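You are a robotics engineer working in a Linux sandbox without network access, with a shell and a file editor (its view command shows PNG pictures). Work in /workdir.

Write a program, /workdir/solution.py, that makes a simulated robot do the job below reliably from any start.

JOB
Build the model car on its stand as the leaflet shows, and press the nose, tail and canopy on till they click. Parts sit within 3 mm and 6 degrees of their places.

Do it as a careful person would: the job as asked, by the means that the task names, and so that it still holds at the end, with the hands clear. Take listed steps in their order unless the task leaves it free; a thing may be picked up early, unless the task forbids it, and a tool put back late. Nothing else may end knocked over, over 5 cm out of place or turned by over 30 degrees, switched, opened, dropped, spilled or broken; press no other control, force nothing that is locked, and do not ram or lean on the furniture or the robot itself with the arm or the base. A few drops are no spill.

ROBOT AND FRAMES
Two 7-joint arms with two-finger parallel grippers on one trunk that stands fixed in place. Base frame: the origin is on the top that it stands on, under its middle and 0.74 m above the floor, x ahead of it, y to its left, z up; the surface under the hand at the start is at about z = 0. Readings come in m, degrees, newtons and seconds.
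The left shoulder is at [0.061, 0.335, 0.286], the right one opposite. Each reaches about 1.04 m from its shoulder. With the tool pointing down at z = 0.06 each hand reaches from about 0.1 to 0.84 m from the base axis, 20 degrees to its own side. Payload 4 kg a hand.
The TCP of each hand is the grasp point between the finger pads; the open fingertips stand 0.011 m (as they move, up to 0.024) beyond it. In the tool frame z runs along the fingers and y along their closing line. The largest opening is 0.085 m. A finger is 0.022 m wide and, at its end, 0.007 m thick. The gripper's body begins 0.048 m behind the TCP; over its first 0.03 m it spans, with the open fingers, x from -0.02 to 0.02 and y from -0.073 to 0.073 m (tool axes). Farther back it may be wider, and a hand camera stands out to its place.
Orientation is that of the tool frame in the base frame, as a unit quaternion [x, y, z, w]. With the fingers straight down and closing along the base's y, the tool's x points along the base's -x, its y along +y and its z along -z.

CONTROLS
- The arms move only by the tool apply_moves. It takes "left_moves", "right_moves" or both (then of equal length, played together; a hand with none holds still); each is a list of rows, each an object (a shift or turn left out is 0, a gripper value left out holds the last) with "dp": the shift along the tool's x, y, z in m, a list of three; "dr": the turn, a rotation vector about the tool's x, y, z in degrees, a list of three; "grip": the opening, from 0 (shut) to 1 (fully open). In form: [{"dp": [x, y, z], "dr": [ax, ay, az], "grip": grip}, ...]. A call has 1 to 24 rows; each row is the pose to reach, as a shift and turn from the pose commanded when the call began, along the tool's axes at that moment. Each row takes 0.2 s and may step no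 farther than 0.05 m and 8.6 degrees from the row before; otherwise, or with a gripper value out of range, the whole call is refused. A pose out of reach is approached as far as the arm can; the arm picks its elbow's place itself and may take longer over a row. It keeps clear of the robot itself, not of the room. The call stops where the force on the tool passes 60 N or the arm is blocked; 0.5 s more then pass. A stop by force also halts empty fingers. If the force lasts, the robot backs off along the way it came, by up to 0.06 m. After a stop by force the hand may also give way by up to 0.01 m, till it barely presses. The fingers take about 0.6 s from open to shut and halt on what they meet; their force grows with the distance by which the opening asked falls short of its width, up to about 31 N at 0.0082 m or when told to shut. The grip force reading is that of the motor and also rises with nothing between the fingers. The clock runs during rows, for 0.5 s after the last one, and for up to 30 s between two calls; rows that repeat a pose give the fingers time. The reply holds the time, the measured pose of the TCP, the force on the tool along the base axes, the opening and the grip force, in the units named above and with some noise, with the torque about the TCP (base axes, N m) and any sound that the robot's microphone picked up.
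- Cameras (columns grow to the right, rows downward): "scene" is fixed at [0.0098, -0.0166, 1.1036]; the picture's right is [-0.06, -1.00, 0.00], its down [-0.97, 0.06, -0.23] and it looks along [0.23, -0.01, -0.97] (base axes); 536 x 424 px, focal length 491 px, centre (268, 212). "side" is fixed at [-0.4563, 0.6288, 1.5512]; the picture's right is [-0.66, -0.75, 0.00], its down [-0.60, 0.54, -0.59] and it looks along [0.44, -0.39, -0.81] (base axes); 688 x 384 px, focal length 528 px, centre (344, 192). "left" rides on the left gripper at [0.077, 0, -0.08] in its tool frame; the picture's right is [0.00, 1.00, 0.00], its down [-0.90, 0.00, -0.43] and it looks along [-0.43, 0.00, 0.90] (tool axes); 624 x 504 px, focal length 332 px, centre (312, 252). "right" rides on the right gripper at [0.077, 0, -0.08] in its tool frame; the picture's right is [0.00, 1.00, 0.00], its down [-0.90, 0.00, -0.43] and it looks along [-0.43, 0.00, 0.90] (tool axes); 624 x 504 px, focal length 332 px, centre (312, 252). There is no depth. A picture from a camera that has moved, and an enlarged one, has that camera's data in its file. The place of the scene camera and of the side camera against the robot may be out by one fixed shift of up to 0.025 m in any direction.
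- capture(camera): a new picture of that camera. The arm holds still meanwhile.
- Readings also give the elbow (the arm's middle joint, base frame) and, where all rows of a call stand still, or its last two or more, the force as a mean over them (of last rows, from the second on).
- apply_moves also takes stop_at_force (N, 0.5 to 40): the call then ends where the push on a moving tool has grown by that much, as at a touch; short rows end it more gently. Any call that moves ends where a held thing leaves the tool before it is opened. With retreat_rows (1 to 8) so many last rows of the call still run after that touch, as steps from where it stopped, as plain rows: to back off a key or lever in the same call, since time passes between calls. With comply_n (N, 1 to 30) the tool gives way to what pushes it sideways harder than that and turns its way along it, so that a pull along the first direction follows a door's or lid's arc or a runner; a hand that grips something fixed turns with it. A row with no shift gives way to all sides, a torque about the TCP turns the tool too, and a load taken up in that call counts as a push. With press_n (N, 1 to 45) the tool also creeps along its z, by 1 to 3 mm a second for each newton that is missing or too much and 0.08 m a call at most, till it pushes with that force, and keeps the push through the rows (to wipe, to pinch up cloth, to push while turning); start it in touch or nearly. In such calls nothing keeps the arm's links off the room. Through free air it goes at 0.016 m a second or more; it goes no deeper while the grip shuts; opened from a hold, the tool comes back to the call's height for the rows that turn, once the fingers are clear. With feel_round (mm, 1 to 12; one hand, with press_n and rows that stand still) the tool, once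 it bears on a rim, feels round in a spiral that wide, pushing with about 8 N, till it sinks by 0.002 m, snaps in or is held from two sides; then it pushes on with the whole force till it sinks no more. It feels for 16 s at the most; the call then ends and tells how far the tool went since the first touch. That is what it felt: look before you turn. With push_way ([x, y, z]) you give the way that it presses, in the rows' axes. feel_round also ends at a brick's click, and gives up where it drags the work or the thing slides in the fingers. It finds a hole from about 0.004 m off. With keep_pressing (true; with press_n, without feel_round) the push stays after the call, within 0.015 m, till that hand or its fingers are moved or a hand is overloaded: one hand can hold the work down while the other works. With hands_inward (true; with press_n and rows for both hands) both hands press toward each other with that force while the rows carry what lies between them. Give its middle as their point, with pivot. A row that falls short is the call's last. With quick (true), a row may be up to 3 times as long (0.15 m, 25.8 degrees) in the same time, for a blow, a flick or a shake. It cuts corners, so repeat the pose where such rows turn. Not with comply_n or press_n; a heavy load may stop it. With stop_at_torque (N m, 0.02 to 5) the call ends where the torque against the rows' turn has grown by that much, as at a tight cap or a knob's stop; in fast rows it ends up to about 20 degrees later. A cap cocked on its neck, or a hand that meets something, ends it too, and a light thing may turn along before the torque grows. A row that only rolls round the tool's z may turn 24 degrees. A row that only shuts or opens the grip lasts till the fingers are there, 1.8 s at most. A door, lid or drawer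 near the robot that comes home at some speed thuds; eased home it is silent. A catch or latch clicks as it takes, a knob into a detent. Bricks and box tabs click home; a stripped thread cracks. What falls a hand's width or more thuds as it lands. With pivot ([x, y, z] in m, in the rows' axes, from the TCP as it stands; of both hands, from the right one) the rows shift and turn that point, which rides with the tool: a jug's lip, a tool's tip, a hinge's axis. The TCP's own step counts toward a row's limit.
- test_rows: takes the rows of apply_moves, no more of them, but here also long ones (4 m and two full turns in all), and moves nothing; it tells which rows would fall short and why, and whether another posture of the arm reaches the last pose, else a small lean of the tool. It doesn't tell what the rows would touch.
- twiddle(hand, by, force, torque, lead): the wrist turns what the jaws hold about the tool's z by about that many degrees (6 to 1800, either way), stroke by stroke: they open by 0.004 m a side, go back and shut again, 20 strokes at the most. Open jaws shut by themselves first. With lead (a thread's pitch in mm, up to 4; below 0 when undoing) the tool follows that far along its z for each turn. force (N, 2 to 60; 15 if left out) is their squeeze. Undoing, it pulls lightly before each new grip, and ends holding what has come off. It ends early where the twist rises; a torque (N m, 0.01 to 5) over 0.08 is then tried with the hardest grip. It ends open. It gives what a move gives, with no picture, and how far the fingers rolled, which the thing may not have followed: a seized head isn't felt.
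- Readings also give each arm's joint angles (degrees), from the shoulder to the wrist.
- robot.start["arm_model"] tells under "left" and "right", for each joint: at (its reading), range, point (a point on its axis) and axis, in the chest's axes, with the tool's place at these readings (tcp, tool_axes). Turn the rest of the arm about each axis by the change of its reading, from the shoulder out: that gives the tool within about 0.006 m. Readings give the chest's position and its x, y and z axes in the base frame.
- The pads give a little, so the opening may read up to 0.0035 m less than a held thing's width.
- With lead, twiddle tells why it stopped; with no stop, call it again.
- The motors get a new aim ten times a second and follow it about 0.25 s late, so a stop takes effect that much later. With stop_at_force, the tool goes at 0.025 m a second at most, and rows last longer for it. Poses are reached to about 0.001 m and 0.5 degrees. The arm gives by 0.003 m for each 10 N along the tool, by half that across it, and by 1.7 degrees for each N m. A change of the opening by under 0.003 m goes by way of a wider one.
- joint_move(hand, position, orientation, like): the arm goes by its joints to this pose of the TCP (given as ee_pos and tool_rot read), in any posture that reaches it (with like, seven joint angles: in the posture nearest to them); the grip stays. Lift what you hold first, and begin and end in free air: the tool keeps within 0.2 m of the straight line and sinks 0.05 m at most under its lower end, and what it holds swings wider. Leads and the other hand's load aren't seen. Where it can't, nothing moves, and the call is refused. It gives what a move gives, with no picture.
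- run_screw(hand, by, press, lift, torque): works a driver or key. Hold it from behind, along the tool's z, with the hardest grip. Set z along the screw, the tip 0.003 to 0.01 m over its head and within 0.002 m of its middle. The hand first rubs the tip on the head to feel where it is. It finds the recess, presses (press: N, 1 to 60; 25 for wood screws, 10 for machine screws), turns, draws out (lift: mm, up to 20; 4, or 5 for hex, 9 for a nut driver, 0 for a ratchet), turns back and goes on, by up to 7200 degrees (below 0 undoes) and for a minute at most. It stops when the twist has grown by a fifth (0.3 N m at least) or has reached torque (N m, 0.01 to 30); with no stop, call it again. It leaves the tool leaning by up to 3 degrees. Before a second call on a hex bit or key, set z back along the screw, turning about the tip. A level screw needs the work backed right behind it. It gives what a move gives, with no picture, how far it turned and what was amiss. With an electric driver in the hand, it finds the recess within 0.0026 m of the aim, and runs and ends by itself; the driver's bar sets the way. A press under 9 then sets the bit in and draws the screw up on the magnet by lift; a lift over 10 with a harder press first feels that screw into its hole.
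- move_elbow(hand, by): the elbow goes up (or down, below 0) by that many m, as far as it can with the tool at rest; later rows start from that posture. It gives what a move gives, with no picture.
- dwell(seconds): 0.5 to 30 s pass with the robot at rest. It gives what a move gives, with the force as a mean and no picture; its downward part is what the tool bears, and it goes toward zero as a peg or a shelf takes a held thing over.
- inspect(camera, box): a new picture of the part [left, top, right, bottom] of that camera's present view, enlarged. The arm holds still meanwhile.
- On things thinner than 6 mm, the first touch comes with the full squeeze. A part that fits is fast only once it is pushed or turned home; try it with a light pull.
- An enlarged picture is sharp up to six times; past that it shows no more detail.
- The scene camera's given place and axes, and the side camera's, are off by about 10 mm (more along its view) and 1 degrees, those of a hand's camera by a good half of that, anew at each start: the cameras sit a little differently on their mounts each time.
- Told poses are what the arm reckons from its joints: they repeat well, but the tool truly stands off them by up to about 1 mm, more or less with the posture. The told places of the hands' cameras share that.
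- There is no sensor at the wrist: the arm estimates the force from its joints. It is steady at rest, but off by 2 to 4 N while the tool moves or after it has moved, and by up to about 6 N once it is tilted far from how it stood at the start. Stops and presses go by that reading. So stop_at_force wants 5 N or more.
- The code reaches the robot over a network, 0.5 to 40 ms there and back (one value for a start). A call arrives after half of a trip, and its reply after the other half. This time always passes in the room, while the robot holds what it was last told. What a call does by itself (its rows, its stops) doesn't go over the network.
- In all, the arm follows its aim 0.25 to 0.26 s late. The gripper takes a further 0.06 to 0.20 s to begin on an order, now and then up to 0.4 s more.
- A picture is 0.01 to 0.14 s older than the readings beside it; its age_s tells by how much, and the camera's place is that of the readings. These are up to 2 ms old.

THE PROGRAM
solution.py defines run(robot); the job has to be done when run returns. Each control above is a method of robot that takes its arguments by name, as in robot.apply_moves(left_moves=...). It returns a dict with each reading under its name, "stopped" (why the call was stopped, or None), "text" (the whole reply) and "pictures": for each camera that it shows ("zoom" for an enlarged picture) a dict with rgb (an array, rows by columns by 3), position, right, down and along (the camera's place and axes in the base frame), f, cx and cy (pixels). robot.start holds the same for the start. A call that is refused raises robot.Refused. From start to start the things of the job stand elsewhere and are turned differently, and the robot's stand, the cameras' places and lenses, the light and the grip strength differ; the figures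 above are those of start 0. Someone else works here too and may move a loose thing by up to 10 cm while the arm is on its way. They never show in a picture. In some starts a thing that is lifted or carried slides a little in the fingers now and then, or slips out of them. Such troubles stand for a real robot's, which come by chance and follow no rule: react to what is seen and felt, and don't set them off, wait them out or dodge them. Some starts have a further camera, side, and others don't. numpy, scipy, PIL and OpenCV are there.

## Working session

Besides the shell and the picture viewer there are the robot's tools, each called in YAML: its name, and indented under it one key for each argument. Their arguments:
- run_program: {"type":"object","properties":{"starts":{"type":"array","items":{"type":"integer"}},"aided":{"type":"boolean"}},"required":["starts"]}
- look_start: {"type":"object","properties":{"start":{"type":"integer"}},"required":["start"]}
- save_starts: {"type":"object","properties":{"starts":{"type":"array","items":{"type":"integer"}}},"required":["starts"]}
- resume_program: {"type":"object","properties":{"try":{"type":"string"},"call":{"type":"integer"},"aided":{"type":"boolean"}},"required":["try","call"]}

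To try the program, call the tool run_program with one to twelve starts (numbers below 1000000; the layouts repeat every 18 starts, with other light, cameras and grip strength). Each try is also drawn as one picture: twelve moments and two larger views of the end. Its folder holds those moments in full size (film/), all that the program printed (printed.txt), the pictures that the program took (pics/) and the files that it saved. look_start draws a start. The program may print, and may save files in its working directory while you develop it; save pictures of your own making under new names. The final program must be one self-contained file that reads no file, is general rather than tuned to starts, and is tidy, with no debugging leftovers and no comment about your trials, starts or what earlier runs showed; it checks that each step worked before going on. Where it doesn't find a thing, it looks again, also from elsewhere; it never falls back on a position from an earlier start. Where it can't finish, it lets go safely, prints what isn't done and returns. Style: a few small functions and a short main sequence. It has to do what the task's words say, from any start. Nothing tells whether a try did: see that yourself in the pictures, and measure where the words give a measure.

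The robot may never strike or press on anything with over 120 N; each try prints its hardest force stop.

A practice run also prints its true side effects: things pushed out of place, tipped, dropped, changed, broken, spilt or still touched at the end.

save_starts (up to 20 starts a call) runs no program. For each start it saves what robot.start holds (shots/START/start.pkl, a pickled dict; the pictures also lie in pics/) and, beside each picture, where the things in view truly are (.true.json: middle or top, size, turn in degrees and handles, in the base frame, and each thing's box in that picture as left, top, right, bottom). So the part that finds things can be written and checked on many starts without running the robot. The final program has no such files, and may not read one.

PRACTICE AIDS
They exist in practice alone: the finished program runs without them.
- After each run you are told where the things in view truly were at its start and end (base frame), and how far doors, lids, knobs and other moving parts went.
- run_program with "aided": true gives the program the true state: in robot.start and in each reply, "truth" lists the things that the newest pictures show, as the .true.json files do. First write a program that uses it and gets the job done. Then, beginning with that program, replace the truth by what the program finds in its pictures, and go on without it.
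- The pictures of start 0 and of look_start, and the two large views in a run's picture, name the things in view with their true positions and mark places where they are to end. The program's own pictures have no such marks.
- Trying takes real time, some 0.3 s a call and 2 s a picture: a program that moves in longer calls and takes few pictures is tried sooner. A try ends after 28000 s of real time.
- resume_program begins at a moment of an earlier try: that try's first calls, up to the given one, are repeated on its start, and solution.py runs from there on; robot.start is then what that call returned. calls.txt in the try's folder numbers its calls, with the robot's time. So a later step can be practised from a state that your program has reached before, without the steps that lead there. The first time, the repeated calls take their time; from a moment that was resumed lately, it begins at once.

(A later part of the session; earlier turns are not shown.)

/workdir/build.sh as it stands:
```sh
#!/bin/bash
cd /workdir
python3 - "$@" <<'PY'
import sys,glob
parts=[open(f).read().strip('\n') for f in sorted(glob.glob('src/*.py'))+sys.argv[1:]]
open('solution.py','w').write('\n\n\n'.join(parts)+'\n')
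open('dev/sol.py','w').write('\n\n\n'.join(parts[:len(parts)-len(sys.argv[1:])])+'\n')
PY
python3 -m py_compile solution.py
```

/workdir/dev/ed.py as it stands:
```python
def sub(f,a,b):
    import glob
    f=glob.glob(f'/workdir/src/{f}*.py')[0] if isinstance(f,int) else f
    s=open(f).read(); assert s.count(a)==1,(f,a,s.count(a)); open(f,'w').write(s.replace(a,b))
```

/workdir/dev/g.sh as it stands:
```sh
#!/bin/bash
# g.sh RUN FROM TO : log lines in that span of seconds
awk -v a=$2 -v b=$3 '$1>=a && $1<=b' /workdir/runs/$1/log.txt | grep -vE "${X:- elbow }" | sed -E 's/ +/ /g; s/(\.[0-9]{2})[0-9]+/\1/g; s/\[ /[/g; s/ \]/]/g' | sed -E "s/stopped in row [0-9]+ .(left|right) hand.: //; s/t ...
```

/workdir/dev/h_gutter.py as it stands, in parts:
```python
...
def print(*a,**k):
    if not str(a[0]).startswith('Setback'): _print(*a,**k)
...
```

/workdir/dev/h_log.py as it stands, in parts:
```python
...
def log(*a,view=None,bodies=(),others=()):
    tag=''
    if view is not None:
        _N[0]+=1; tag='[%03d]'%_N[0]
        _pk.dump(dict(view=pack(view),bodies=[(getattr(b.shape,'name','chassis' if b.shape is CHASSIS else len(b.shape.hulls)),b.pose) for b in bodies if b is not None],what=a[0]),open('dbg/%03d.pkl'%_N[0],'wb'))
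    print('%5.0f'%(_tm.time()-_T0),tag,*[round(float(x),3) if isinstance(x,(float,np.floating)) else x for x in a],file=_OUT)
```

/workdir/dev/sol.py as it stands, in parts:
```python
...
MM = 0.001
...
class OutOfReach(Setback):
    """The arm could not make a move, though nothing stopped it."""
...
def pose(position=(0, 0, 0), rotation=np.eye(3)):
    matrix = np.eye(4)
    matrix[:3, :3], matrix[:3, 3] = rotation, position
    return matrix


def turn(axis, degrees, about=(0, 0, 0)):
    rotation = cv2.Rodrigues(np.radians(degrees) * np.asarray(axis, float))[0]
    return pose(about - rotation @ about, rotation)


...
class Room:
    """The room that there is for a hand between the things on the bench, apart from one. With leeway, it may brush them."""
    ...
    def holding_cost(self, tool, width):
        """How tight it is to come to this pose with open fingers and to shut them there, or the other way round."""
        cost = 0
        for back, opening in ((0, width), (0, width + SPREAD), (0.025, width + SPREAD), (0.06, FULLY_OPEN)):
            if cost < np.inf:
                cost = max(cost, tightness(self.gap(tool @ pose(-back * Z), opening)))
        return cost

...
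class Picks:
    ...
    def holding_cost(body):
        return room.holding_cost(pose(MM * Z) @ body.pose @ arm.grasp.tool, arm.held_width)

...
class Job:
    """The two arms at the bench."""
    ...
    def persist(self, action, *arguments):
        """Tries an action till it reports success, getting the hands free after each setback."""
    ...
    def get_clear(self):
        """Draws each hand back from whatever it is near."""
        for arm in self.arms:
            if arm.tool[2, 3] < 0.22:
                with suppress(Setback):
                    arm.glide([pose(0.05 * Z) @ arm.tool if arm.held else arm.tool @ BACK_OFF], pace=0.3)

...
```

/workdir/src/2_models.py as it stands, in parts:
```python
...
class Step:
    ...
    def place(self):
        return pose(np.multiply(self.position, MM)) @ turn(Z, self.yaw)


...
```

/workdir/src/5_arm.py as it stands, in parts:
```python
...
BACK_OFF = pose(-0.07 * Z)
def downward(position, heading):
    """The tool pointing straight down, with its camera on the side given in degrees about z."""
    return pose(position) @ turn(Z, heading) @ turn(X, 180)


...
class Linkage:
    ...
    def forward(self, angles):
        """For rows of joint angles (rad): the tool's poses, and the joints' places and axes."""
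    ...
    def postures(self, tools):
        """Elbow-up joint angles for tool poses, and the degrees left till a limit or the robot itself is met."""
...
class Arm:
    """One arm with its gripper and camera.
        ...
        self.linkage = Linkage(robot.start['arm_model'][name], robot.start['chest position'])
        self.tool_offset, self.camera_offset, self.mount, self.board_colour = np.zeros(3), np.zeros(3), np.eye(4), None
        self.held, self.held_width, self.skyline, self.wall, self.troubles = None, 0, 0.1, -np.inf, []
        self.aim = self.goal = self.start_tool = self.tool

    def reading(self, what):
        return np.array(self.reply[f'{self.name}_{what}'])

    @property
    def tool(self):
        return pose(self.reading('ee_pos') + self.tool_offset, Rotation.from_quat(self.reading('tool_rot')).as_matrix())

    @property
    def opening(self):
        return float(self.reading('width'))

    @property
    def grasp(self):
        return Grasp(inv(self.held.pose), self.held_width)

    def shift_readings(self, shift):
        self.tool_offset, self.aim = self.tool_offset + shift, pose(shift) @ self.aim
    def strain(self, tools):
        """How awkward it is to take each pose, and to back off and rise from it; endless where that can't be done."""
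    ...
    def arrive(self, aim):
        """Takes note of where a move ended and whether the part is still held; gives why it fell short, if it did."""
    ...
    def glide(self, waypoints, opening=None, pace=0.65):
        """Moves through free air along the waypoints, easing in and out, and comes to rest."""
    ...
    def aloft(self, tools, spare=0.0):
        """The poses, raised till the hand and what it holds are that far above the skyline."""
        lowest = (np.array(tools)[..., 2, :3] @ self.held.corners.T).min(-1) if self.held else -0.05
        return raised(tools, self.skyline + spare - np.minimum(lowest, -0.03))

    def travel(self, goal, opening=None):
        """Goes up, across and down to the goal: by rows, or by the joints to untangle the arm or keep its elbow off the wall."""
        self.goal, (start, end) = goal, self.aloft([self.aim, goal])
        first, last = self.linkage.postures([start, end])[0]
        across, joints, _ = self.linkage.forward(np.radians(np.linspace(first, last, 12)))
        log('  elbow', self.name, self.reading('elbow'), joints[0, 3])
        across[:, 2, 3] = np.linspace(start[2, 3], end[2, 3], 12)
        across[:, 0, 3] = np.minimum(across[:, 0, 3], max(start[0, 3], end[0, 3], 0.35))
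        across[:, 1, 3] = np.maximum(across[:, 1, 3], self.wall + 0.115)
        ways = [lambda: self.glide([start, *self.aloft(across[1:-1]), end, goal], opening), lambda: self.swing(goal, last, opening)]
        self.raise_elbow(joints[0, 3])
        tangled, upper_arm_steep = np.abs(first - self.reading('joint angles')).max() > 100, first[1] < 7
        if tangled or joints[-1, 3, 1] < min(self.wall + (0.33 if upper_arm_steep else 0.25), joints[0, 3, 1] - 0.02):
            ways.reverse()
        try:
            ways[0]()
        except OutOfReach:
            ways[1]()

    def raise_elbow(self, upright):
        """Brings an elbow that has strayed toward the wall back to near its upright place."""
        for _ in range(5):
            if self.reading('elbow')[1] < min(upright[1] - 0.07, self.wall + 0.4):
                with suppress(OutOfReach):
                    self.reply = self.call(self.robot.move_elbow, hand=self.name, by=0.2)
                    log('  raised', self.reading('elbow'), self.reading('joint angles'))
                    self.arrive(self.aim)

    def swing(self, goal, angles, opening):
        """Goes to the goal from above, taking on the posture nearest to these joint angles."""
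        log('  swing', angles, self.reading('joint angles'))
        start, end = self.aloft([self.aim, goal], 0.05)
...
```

```bash
cd /workdir && X="found|held|\] car" W=175 dev/g.sh 046_start6 765 950 | grep -v "elbow left" | cut -c1-150; echo; X="found|held|\] car" W=150 dev/g.sh 046_start6 1195 1262 | grep -v "elbow left" | head -24
```

```text
 771 gripped 0.01 0.01 31.5 [1.8 0.2 0.4] [0.11 -0.21 0.11]
 780 elbow right [0.2 -0.14 0.63] [0.21 -0.15 0.63]
 789 DROP side panel [0.49 -0.00 0.07]
 789 SETBACK the side panel slipped out of the fingers
 790 elbow right [0.12 -0.18 0.67] [0.16 -0.21 0.67]
 793 [146] survey [0.36 -0.00 0.] None
 802 PLAN side panel left 1.41 0.01 [0.00 0. -1.] 0 902.6
 802 elbow right [0.03 -0.18 0.67] [0.11 -0.25 0.69]
 805 wide [0.06 -0.57 0.62] [0.36 -0.49 0.26] [0.00 -0.03 -0.99] [88.6 -36.6 83.1 109.1 39. 79. -14.8]
 805 stopped right the arm was blocked (upper arm on something outside) [0.9 2. -1.5] [0.36 -0.49 0.26]
 805 short right [0. 0. 0.] [88.6 -36.6 83.1 109.1 39. 79. -14.8] [0.9 2. -1.5]
 805 SETBACK the arm was blocked (upper arm on something outside) 
 806 PLAN side panel left 1.41 0.01 [0.00 0. -1.] 0 902.6
 806 elbow right [0.06 -0.57 0.62] [0.10 -0.36 0.70]
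 807 raised [0.09 -0.38 0.70] [111.5 -8.9 137.4 108.8 8.2 63.9 24.]
 807 stopped right out of reach [0.5 0.6 -1.8] [0.36 -0.49 0.26]
 807 swing [-34.11 9.4 0. 107.34 0.00 63.25 34.10] [111.5 -8.9 137.4 108.8 8.2 63.9 24.]
 819 [148] before pick 0.93 [-0.16 0.78 0.] [0. -0. 0.04]
 822 gripped 0.01 0.01 32.1 [-1.1 -0.4 2.8] [0.57 0.50 0.45]
 835 lowered 4.0 [0.10 -0.24 3.93] [-0.7 -0.6 -0.5]
 839 [155] mounted side panel 0.96 [0.14 0.20 0.05] [0.07 -0.04 -0.11] 0.67 [-0.16 -1.75 -0.50]
 840 PLAN nose left 6.70 0.06 [-0.28 -0.25 -0.92] 0 996.2
 850 [156] before pick 0.66 [1.04 0.22 -0.] [-0. 0. 0.02]
 853 gripped 0.06 0.06 31.6 [-0.8 -0.7 0.5] [0.37 -0.25 0.71]
 856 SETBACK the nose slipped out of the fingers
 860 elbow right [0.11 -0.37 0.70] [0.11 -0.37 0.70]
 862 [158] survey [0.30 -0.21 0.] None
 865 PLAN nose right 3.14 0.05 [0. 0.5 0.86] 1 1032.6
 865 elbow right [-0.05 -0.32 0.69] [-0.02 -0.38 0.69]
 871 [160] before pick 0.62 [1.03 0.61 0.53] [-0.00 0.26 0.09]
 874 gripped 0.05 0.05 31.7 [1.8 0.4 0.2] [-0.18 0.14 -0.47]
 876 elbow right [0.26 -0.16 0.61] [0.09 -0.19 0.68]
 878 stopped right out of reach [-0.5 -20.4 -8.3] [0.02 -0.04 0.16]
 878 short right [0. 0. 0.] [15.2 43.6 -69.4 125. 4.1 43.4 8.] [-0.5 -20.4 -8.3]
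 878 swing [34.78 38.74 0. 113.94 -106.39 47.81 149.21] [15.2 43.6 -69.4 125. 4.1 43.4 8.]
 879 short right [3.5 9.6 3.31] [8.7 38.9 -77.8 120.5 -0.2 51.3 6.3] [1.9 -2.2 -3.6]
 882 SET DOWN [0.39 -0.29 0.02] [-0.22 0. -0.97]
 882 elbow right [0.29 -0.32 0.63] [0.1 -0.26 0.7]
 889 stopped right touch [0.8 1. 1.1] [0.41 -0.27 0.04]
 891 PLAN nose right 2.89 0.05 [0. 0.25 0.96] 1 1072.9
 891 elbow right [0.29 -0.46 0.60] [0.25 -0.32 0.66]
 892 raised [0.27 -0.37 0.64] [-11. 32.4 -20.5 105.4 6.6 54.4 31.5]
 892 stopped right out of reach [1.5 -0.6 0.4] [0.43 -0.28 0.11]
 897 [165] before pick 0.55 [-0.30 -0.29 -0.82] [0.15 0.02 0.22]
 902 gripped 0.05 0.05 32.0 [1.2 1.2 1.2] [-0.02 -0.05 -0.60]
 903 SETBACK the nose slipped out of the fingers
 904 elbow right [0.26 -0.25 0.64] [0.26 -0.32 0.65]
 907 [166] survey [0.36 -0.31 0.] None
 915 PLAN nose right 3.16 0.05 [0. 0.25 0.96] 1 1104.8
 915 elbow right [-0.00 -0.35 0.7] [-0.01 -0.34 0.70]
 920 [169] before pick 0.61 [0.35 0.41 0.66] [0.01 0.20 0.04]
 923 gripped 0.05 0.05 31.6 [1.3 -1.2 1.1] [-0.43 0.26 0.43]
 925 elbow right [0.29 -0.28 0.62] [0.27 -0.30 0.64]
 935 gripped 0.05 0.05 31.3 [0.7 1.8 -0.8] [0.25 -0.39 -0.25]
 938 elbow right [0.16 -0.12 0.64] [0.16 -0.13 0.64]
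 942 wide [0.01 -0.55 0.63] [0.34 -0.43 0.24] [0.22 -0.07 -0.97] [76.7 -34.4 64.6 127. -136.6 -63.2 161.]
 942 stopped right the arm was blocked (upper arm on something outside) [1.1 0. -1.1] [0.34 -0.43 0.24]
 942 short right [0. 0. 0.] [76.7 -34.4 64.6 127. -136.6 -63.2 161.] [1.1 0. -1.1]
 942 SETBACK the arm was blocked (upper arm on something outside) 
 944 elbow right [0.01 -0.55 0.63] [0.02 -0.32 0.70]
 945 raised [0.00 -0.48 0.67] [65.9 -23.9 65.6 127.1 -147.3 -53.8 175.5]
 945 stopped right out of reach [0.5 0.8 -0.6] [0.34 -0.43 0.24]
 945 raised [0.00 -0.48 0.67] [65.9 -24. 65.6 127.1 -147.3 -53.9 175.5]
 945 stopped right out of reach [0.6 0.8 0.1] [0.34 -0.43 0.24]
 946 raised [0.00 -0.48 0.67] [65.9 -23.9 65.6 127.1 -147.3 -53.9 175.4]
 946 stopped right out of reach [0.2 1. -0.3] [0.34 -0.43 0.24]
 946 raised [0.00 -0.48 0.67] [65.9 -23.9 65.6 127.1 -147.3 -53.9 175.4]
 946 stopped right out of reach [0.4 1. 0.] [0.34 -0.43 0.24]
 947 raised [0.00 -0.48 0.67] [65.9 -23.9 65.6 127.1 -147.3 -53.9 175.4]
 947 stopped right out of reach [0.3 0.9 0.3] [0.34 -0.43 0.24]
 947 swing [-34.11 9.4 0. 107.34 0.00 63.25 34.10] [65.9 -23.9 65.6 127.1 -147.3 -53.9 175.4]

 1195 [202] survey [0.33 0.08 0.] None
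 1200 PLAN tail left 2.72 0.05 [0. -0.5 0.86] 1 1485.1
 1205 [204] before pick 0.56 [0.90 -0.03 0.49] [0.14 -0.09 0.07]
 1209 gripped 0.05 0.05 31.6 [0. -1. -2.6] [0.16 -0.16 0.21]
 1220 elbow right [0.14 -0.33 0.69] [0.11 -0.37 0.70]
 1228 gripped 0.05 0.05 31.5 [2.5 0.4 -0.6] [-0.73 -0.14 0.28]
 1237 SET DOWN [0.39 -0.29 0.03] [0. 0. 1.]
 1237 elbow right [0.15 -0.06 0.59] [0.23 -0.13 0.61]
 1237 swing [-14.54 31.54 0. 106.59 -22.97 65.82 -31.29] [71.6 41.9 30.7 131.1 -151.6 59.6 154.1]
 1246 wide [0.25 -0.56 0.57] [0.39 -0.30 0.13] [-0.25 0.42 -0.86] [-49.3 46.9 -55.9 105.8 -166.9 -60.7 111.]
 1246 stopped right the arm was blocked (upper arm on something outside) [0.2 1.2 -1.4] [0.39 -0.30 0.13]
 1246 short right [0. 0. 0.] [-49.3 46.9 -55.9 105.8 -166.9 -60.7 111.] [0.2 1.2 -1.4]
 1246 SETBACK the arm was blocked (upper arm on something outside) 
 1248 wide [0.23 -0.56 0.58] [0.39 -0.29 0.17] [-0.25 0.40 -0.87] [-51.8 45.4 -64.3 103.6 -165. -66.8 106.1]
 1248 stopped right the arm was blocked (upper arm on something outside) [1.8 1.1 -1.1] [0.39 -0.29 0.17]
 1248 short right [0. 0. 0.] [-51.8 45.4 -64.3 103.6 -165. -66.8 106.1] [1.8 1.1 -1.1]
 1249 SET DOWN [0.33 -0.23 0.03] [0. 0. 1.]
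 1249 elbow right [0.23 -0.56 0.58] [0.25 -0.37 0.65]
 1250 raised [0.23 -0.52 0.61] [-46.5 39. -52.2 103.8 -174.4 -65.2 116.5]
 1250 wide [0.23 -0.52 0.61] [0.39 -0.29 0.17] [-0.25 0.40 -0.87] [-46.5 39. -52.2 103.8 -174.4 -65.2 116.5]
 1250 stopped right out of reach [-0.3 0.7 -0.7] [0.39 -0.29 0.17]
 1251 raised [0.23 -0.52 0.61] [-46.5 39.1 -52.2 103.8 -174.4 -65.2 116.5]
 1251 wide [0.23 -0.52 0.61] [0.39 -0.29 0.17] [-0.25 0.40 -0.87] [-46.5 39.1 -52.2 103.8 -174.4 -65.2 116.5]
 1251 stopped right out of reach [-0.5 0.6 -0.5] [0.39 -0.29 0.17]
```

```bash
cd /workdir && PYTHONPATH=dev python3 - <<'EOF'
from ed import sub
s=open('src/5_arm.py').read()
a=s.index("    def travel(self"); b=s.index("    def raise_elbow")
new='''    def travel(self, goal, opening=None):
        """Goes up, across and down to the goal: by rows, or by the joints to untangle the arm or keep its elbow off the wall."""
        self.goal, ends = goal, self.aloft([self.aim, goal])
        first, last = self.linkage.postures(ends)[0]
        across, joints, _ = self.linkage.forward(np.radians(np.linspace(first, last, 3 + int(abs(last - first).max() / 10))))
        log('  elbow', self.name, self.reading('elbow'), joints[0, 3])
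        across[:, 0, 3] = np.clip(across[:, 0, 3], min(*ends[:, 0, 3], 0.2), max(*ends[:, 0, 3], 0.35))
        across[:, 1, 3] = np.maximum(across[:, 1, 3], self.wall + 0.115)
        across[:, 2, 3] = np.linspace(*ends[:, 2, 3], len(across))
        room = joints[:, 3, 1] - self.wall
        self.raise_elbow(min(room[0] - 0.07, 0.4))
        tangled = abs(first - self.reading('joint angles')).max() > 100
        if tangled or room[-1] < min(room[0] - 0.02, 0.25):
            with suppress(OutOfReach):
                return self.swing(goal, last, opening)
        with suppress(OutOfReach):
            return self.cross([ends[0], *self.aloft(across[1:-1]), ends[1], goal], opening, min(room.min() - 0.04, 0.2))
        return self.swing(goal, last, opening)

    def cross(self, route, opening, least_room):
        """Glides along a route, in short stretches while the elbow is near the wall; gives up if it is left less room."""
        while route:
            room = self.elbow_room
            count = int(np.clip((room - 0.1) / 0.06, 1, len(route)))
            self.glide(route[:count], opening)
            route = route[count:]
            if self.elbow_room < min(least_room, room - 5 * MM):
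                log('  NEAR WALL', room, self.elbow_room, count, len(route))
                raise OutOfReach(f'the {self.name} elbow nears the wall')

'''
open('src/5_arm.py','w').write(s[:a]+new+s[b:])
sub(5,'''    def raise_elbow(self, upright):
        """Brings an elbow that has strayed toward the wall back to near its upright place."""
        for _ in range(5):
            if self.reading('elbow')[1] < min(upright[1] - 0.07, self.wall + 0.4):''','''    def raise_elbow(self, room):
        """Brings an elbow that has strayed toward the wall back up, till it has that much room."""
        for _ in range(5):
            if self.elbow_room < room:''')
sub(5,'''    @property
    def grasp(self):''','''    @property
    def elbow_room(self):
        return self.reading('elbow')[1] - self.wall

    @property
    def grasp(self):''')
EOF
cat > dev/h_roam.py <<'EOF'
_S = int(_os.getcwd().rsplit('start', 1)[1]); _RNG=np.random.default_rng(_S+ 1000 * int(_os.getcwd().rsplit('/', 1)[1][:3]))
def run(robot):
    job=Job(robot); arm=job.arms[1]
    job.persist(job.get_ready, arm); B=job.bench; sx,sy=B.board[:2,3]; arm.skyline=0.09; room=Room(B); R=_RNG
    least=[1]; arrive=Arm.arrive
    def arr(self,aim):
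        if self is arm:
            least.append(self.elbow_room)
            if norm(self.reading('force'))>11: print('force',self.reading('force'),self.tool[:3,3])
        return arrive(self,aim)
    Arm.arrive=arr
    def pick(kind):
        while True:
            if kind=='survey': return downward((sx+R.uniform(0,.06),sy+R.uniform(-.45,0),.36),0)@turn(Y,12)
            if kind=='park': return downward((.35,sy-.53,.25),0)
            if kind=='meet': t=pose((sx+R.choice([.03,.09]),sy+R.choice([.16,.22]),.16))@turn(Z,R.uniform(-30,30))@turn(X,R.uniform(35,68))@downward((0,0,0),R.uniform(0,360))
            else:
                p=(sx+R.uniform(-.15,.18),sy+(R.uniform(-.45,-.15) if kind=='right' else R.uniform(-.15,.3)),.04)
                t=downward(p,R.uniform(0,360))@turn(Y,R.choice([0,0,15,30,45,60])*R.choice([-1,1]))
                if room.holding_cost(t,.03)==np.inf: continue
            if arm.strain(t)[0]<12: return t if kind=='meet' else t@BACK_OFF
    for k in range(45):
        for kind in (R.choice(['meet','left','meet']),*['survey']*(R.random()<.4),R.choice(['park','right'])):
            try: log('GO',kind); arm.travel(pick(kind))
            except Setback as e: log('SETBACK',e); print(k,kind,e); job.get_clear()
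    print('least room',np.sort(least)[:8], len(least))
EOF
./build.sh dev/h_log.py dev/h_roam.py
```

```text
(no output)
```

run_program:
  starts: [2,6]
  aided: true

```text
start 2: the program ran to its end; ended at 1568 s after 692 calls; force stops 0; side effects: none; picture: runs/047_start2/film.png
truly, at the start (base frame, m): wheel set middle [0.428, 0.521, 0.024], turned -165.0 degrees; model seat middle [0.478, 0.384, 0.027], turned 168.0 degrees; side panel middle [0.472, 0.156, 0.03], turned 76.0 degrees; wheel set middle [0.301, 0.402, 0.03], turned 6.0 degrees; model seat middle [0.166, 0.288, 0.014], turned 13.0 degrees; side panel middle [0.167, 0.001, 0.018], turned 106.0 degrees; battery block middle [0.327, 0.549, 0.005], turned 128.0 degrees; cabin floor middle [0.153, 0.404, 0.008], turned 103.0 degrees; dashboard middle [0.164, 0.183, 0.01], turned -93.0 degrees; rear wing middle [0.332, -0.21, 0.021], turned -160.0 degrees; car nose middle [0.227, -0.123, 0.03], turned 178.0 degrees; car tail middle [0.454, -0.151, 0.033], turned 39.0 degrees; canopy middle [0.208, -0.236, 0.027], turned 162.0 degrees; car leaflet middle [0.627, 0.113, 0.133], turned -89.0 degrees; chassis stand middle [0.305, 0.105, 0.04], turned -90.0 degrees; coupe board middle [0.345, 0.105, 0.008], turned -90.0 degrees
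truly, at the end (base frame, m): wheel set middle [0.428, 0.521, 0.024], turned -165.0 degrees; model seat middle [0.478, 0.384, 0.027], turned 168.0 degrees; side panel middle [0.472, 0.156, 0.03], turned 76.0 degrees; wheel set middle [0.301, 0.402, 0.03], turned 6.0 degrees; model seat middle [0.166, 0.288, 0.014], turned 13.0 degrees; side panel middle [0.167, 0.001, 0.018], turned 106.0 degrees; battery block middle [0.327, 0.549, 0.005], turned 128.0 degrees; cabin floor middle [0.153, 0.404, 0.008], turned 103.0 degrees; dashboard middle [0.164, 0.183, 0.01], turned -93.0 degrees; rear wing middle [0.332, -0.21, 0.021], turned -160.0 degrees; car nose middle [0.227, -0.123, 0.03], turned 178.0 degrees; car tail middle [0.454, -0.151, 0.033], turned 39.0 degrees; canopy middle [0.208, -0.236, 0.027], turned 162.0 degrees; green t-shirt middle [0.627, 0.479, 0.046], its own corners (two of the hem, then the upper outer ends) [[0.725, 0.436, 0.002], [0.693, 0.455, 0.002], [0.724, 0.519, 0.031], [0.723, 0.505, 0.004]], the middle of its top edge [0.568, 0.5, 0.079], 13% lying open; orange t-shirt middle [0.615, -0.252, 0.044], its own corners (two of the hem, then the upper outer ends) [[0.521, -0.26, 0.003], [0.625, -0.233, 0.002], [0.534, -0.381, 0.012], [0.546, -0.193, 0.001]], the middle of its top edge [0.725, -0.284, 0.004], 12% lying open
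least room [0.161 0.168 0.169 0.17  0.17  0.171 0.171 0.171] 659

start 6: the program ran to its end; ended at 1282 s after 492 calls; force stops 0; side effects: none; picture: runs/047_start6/film.png
truly, at the start (base frame, m): wheel set middle [0.393, 0.418, 0.024], turned 61.0 degrees; model seat middle [0.393, -0.028, 0.027], turned 81.0 degrees; side panel middle [0.439, 0.139, 0.03], turned 159.0 degrees; wheel set middle [0.179, 0.218, 0.024], turned 55.0 degrees; model seat middle [0.208, -0.123, 0.027], turned 30.0 degrees; side panel middle [0.493, -0.051, 0.03], turned -80.0 degrees; battery block middle [0.313, 0.426, 0.011], turned 90.0 degrees; cabin floor middle [0.146, 0.06, 0.014], turned -140.0 degrees; dashboard middle [0.437, 0.192, 0.022], turned -94.0 degrees; rear wing middle [0.467, -0.201, 0.021], turned -106.0 degrees; car nose middle [0.144, -0.217, 0.018], turned -87.0 degrees; car tail middle [0.319, -0.213, 0.033], turned -42.0 degrees; canopy middle [0.396, -0.43, 0.021], turned -8.0 degrees; green t-shirt middle [0.626, 0.379, 0.046], its own corners (two of the hem, then the upper outer ends) [[0.725, 0.337, 0.002], [0.693, 0.355, 0.002], [0.723, 0.419, 0.031], [0.722, 0.405, 0.004]], the middle of its top edge [0.568, 0.401, 0.079], 13% lying open; car leaflet middle [0.62, 0.005, 0.133], turned -90.0 degrees; chassis stand middle [0.305, 0.005, 0.04], turned -90.0 degrees
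truly, at the end (base frame, m): wheel set middle [0.393, 0.418, 0.024], turned 61.0 degrees; model seat middle [0.393, -0.028, 0.027], turned 81.0 degrees; side panel middle [0.439, 0.139, 0.03], turned 159.0 degrees; wheel set middle [0.179, 0.218, 0.024], turned 55.0 degrees; model seat middle [0.208, -0.123, 0.027], turned 30.0 degrees; side panel middle [0.493, -0.051, 0.03], turned -80.0 degrees; battery block middle [0.313, 0.426, 0.011], turned 90.0 degrees; cabin floor middle [0.146, 0.06, 0.014], turned -140.0 degrees; dashboard middle [0.437, 0.192, 0.022], turned -94.0 degrees; rear wing middle [0.467, -0.201, 0.021], turned -106.0 degrees; car nose middle [0.144, -0.217, 0.018], turned -87.0 degrees; car tail middle [0.319, -0.213, 0.033], turned -42.0 degrees; canopy middle [0.396, -0.43, 0.021], turned -8.0 degrees; green t-shirt middle [0.626, 0.379, 0.046], its own corners (two of the hem, then the upper outer ends) [[0.725, 0.337, 0.002], [0.693, 0.355, 0.002], [0.723, 0.419, 0.031], [0.722, 0.405, 0.004]], the middle of its top edge [0.568, 0.401, 0.079], 13% lying open; orange t-shirt middle [0.615, -0.352, 0.044], its own corners (two of the hem, then the upper outer ends) [[0.521, -0.36, 0.003], [0.626, -0.333, 0.002], [0.534, -0.481, 0.012], [0.546, -0.292, 0.001]], the middle of its top edge [0.725, -0.384, 0.004], 12% lying open
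least room [0.161 0.161 0.181 0.181 0.185 0.188 0.188 0.194] 455
```

```bash
cd /workdir && cat final.sh && ./final.sh && wc -l solution.py && cp solution.py dev/final_048.py && rm -rf src_048 && cp -r src src_048 && diff <(cat dev/final_041.py) solution.py | head -400
```

```text
#!/bin/bash
# builds the clean solution.py (no log lines)
cd /workdir; ./build.sh
grep -vE '^\s*(if .*: )?log\(' dev/sol.py > solution.py
python3 -m py_compile solution.py; grep -nE '(^|[^.a-z_])log\(' solution.py; wc -l solution.py
python3 - <<'PY'
import ast,collections
src=open('/workdir/solution.py').read(); t=ast.parse(src)
used=collections.Counter([n.id for n in ast.walk(t) if isinstance(n,ast.Name) and isinstance(n.ctx,ast.Load)]+[n.attr for n in ast.walk(t) if isinstance(n,ast.Attribute) and isinstance(n.ctx,ast.Load)])
for n in ast.walk(t):
    if isinstance(n,(ast.FunctionDef,ast.ClassDef)) and not used[n.name] and n.name not in('run','__init__'): print('unused def',n.name)
    if isinstance(n,ast.alias) and not used[n.asname or n.name]: print('unused import',n.name)
    if isinstance(n,ast.Attribute) and isinstance(n.ctx,ast.Store) and not used[n.attr]: print('unused attr',n.attr)
    if isinstance(n,ast.FunctionDef):
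        ld={m.id for m in ast.walk(n) if isinstance(m,ast.Name) and isinstance(m.ctx,ast.Load)}
        st={m.id for m in ast.walk(n) if isinstance(m,ast.Name) and isinstance(m.ctx,ast.Store)}|{a.arg for a in n.args.args}
        for x in st-ld-{'_','self'}: print('unused local',n.name,x)
        if '_' in ld: print('reads _',n.name)
for n in t.body:
    if isinstance(n,ast.Assign):
        for m in ast.walk(n):
            if isinstance(m,ast.Name) and isinstance(m.ctx,ast.Store) and not used[m.id]: print('unused global',m.id)
print('longest line',max(map(len,src.splitlines())))
PY
433:# Shades as log(red / green), log(green / blue) and log(brightness), each less that of the board.
1736 solution.py
longest line 153
1736 solution.py
342c342,343
<             [((-13, 0, 19), (0.95, 0, 0.3), 7, 6), ((-5, 0, 10), Y, 18, 7), ((8, 0, 5), Y, 18, 2.5)])
---
>             [((-13, 0, 19), (0.95, 0, 0.3), 7, 6), ((-5, 0, 10), Y, 18, 7), ((8, 0, 5), Y, 18, 2.5),
>              ((9, 0, 4.75), Z, 9.5, 3, 10)])
909a911,914
>     def elbow_room(self):
>         return self.reading('elbow')[1] - self.wall
> 
>     @property
959c964
<     def glide(self, waypoints, opening=None, pace=1.0):
---
>     def glide(self, waypoints, opening=None, pace=0.65):
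987,991c992,995
<         self.goal, (start, end) = goal, self.aloft([self.aim, goal])
<         first, last = self.linkage.postures([start, end])[0]
<         across, joints, _ = self.linkage.forward(np.radians(np.linspace(first, last, 12)))
<         across[:, 2, 3] = np.linspace(start[2, 3], end[2, 3], 12)
<         across[:, 0, 3] = np.minimum(across[:, 0, 3], max(start[0, 3], end[0, 3], 0.35))
---
>         self.goal, ends = goal, self.aloft([self.aim, goal])
>         first, last = self.linkage.postures(ends)[0]
>         across, joints, _ = self.linkage.forward(np.radians(np.linspace(first, last, 3 + int(abs(last - first).max() / 10))))
>         across[:, 0, 3] = np.clip(across[:, 0, 3], min(*ends[:, 0, 3], 0.2), max(*ends[:, 0, 3], 0.35))
993,1001c997,1006
<         ways = [lambda: self.glide([start, *self.aloft(across[1:-1]), end, goal], opening), lambda: self.swing(goal, last, opening)]
<         self.raise_elbow(joints[0, 3])
<         tangled, elbows = np.abs(first - self.reading('joint angles')).max() > 100, joints[:, 3, 1]
<         if tangled or elbows[-1] < min(self.wall + 0.25, elbows[0] - 0.02):
<             ways.reverse()
<         try:
<             ways[0]()
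<         except OutOfReach:
<             ways[1]()
---
>         across[:, 2, 3] = np.linspace(*ends[:, 2, 3], len(across))
>         room = joints[:, 3, 1] - self.wall
>         self.raise_elbow(min(room[0] - 0.07, 0.4))
>         tangled = abs(first - self.reading('joint angles')).max() > 100
>         if tangled or room[-1] < min(room[0] - 0.02, 0.25):
>             with suppress(OutOfReach):
>                 return self.swing(goal, last, opening)
>         with suppress(OutOfReach):
>             return self.cross([ends[0], *self.aloft(across[1:-1]), ends[1], goal], opening, min(room.min() - 0.04, 0.2))
>         return self.swing(goal, last, opening)
1003,1004c1008,1019
<     def raise_elbow(self, upright):
<         """Brings an elbow that has strayed toward the wall back to near its upright place."""
---
>     def cross(self, route, opening, least_room):
>         """Glides along a route, in short stretches while the elbow is near the wall; gives up if it is left less room."""
>         while route:
>             room = self.elbow_room
>             count = int(np.clip((room - 0.1) / 0.06, 1, len(route)))
>             self.glide(route[:count], opening)
>             route = route[count:]
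>             if self.elbow_room < min(least_room, room - 5 * MM):
>                 raise OutOfReach(f'the {self.name} elbow nears the wall')
> 
>     def raise_elbow(self, room):
>         """Brings an elbow that has strayed toward the wall back up, till it has that much room."""
1006c1021
<             if self.reading('elbow')[1] < min(upright[1] - 0.07, self.wall + 0.4):
---
>             if self.elbow_room < room:
1275c1290
<     """The room that there is for a hand between the things on the bench, apart from one."""
---
>     """The room that there is for a hand between the things on the bench, apart from one. With leeway, it may brush them."""
1277c1292
<     def __init__(self, bench, apart_from=None):
---
>     def __init__(self, bench, apart_from=None, leeway=0):
1281c1296
<         self.to_leaflet = np.max(reached, initial=TO_LEAFLET)
---
>         self.leeway, self.to_leaflet = leeway, np.max(reached, initial=TO_LEAFLET) + 3 * leeway
1289,1290c1304,1305
<         gap = min(outer, self.bench.gap(corners))
<         return gap if gap < 0 else min(gap, *(body.clearance(self.points) for body in hand))
---
>         gap = min(outer, self.bench.gap(corners)) + self.leeway
>         return gap if gap < 0 else min(gap, *(body.clearance(self.points) + self.leeway for body in hand))
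1316c1331
<     """The ways for the arms to pick up one of these loose parts, each as (cost, arm, body, grasp)."""
---
>     """The ways for the arms to pick up one of these loose parts, each as (cost, arm, body, grasp); with leeway, also askew."""
1318c1333
<     def __init__(self, bench, arms, bodies, askew=False):
---
>     def __init__(self, bench, arms, bodies, leeway=0):
1320,1321c1335,1336
<         grasps = self.part.skewed_grasps if askew else self.part.grasps
<         self.rooms, self.costs, self.ways = {body: Room(bench, body) for body in bodies}, {}, []
---
>         grasps = self.part.grasps + (self.part.skewed_grasps if leeway else [])
>         self.rooms, self.costs, self.ways = {body: Room(bench, body, leeway) for body in bodies}, {}, []
1365,1366c1380,1381
<         """The best pick of any kind."""
<         return cheapest(self.ways, self.cost)
---
>         """A pick of any kind, by preference a roomy one."""
>         return cheapest(self.ways, lambda *pick: 4 * self.cost(*pick))
1401,1405c1416,1418
<         steps = np.linspace(0, shift, 16)
<         steps[:, 2] = [max(min(bench.gap(cloud), 0) - bench.gap(cloud + step), 0) for step in steps]
<         path, gentle = [pose(step) for step in steps[[0, 1, 4, 8, 11, 15]]], np.diff(steps[:, 2]).max() < 1.5 * MM + norm(shift) / 20
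<         gaps = [body.moved(at).clearance(room.points) for at in path]
<         if gentle and min(gaps) > min(gaps[0], 0) - MM and Picks(bench, arms, [body.moved(path[-1])]).to_shift():
---
>         path = [pose(share * shift) for share in (0, 0.1, 0.25, 0.5, 0.75, 1)]
>         gaps = [min(bench.gap(apply(at, cloud)), body.moved(at).clearance(room.points)) for at in path]
>         if min(gaps) > min(gaps[0], 0) - MM and Picks(bench, arms, [body.moved(path[-1])]).to_shift():
1454a1468
> LEEWAY = 1.5 * MM
1464c1478,1484
<         self.working, self.lost_at, self.checks_due, self.nudges = self.arms[0], None, 0, cycle(NUDGES)
---
>         self.working = self.arms[0]
>         self.start_afresh()
> 
>     def start_afresh(self):
>         """Forgets what was heard and what went wrong in the last step."""
>         self.lost_at, self.checks_due, self.nudges, self.leeway = None, 0, cycle(NUDGES), LEEWAY
>         self.sounds.clear()
1539c1559
<                 or Picks(self.bench, self.arms, bodies, askew=True).to_shift())
---
>                 or Picks(self.bench, self.arms, bodies, self.leeway).to_shift())
1546a1567
>             self.leeway = min(self.leeway + LEEWAY, 3 * LEEWAY)
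1684,1685c1705
<         self.sounds.clear()
<         self.lost_at, self.checks_due, self.nudges = None, 0, cycle(NUDGES)
---
>         self.start_afresh()
```

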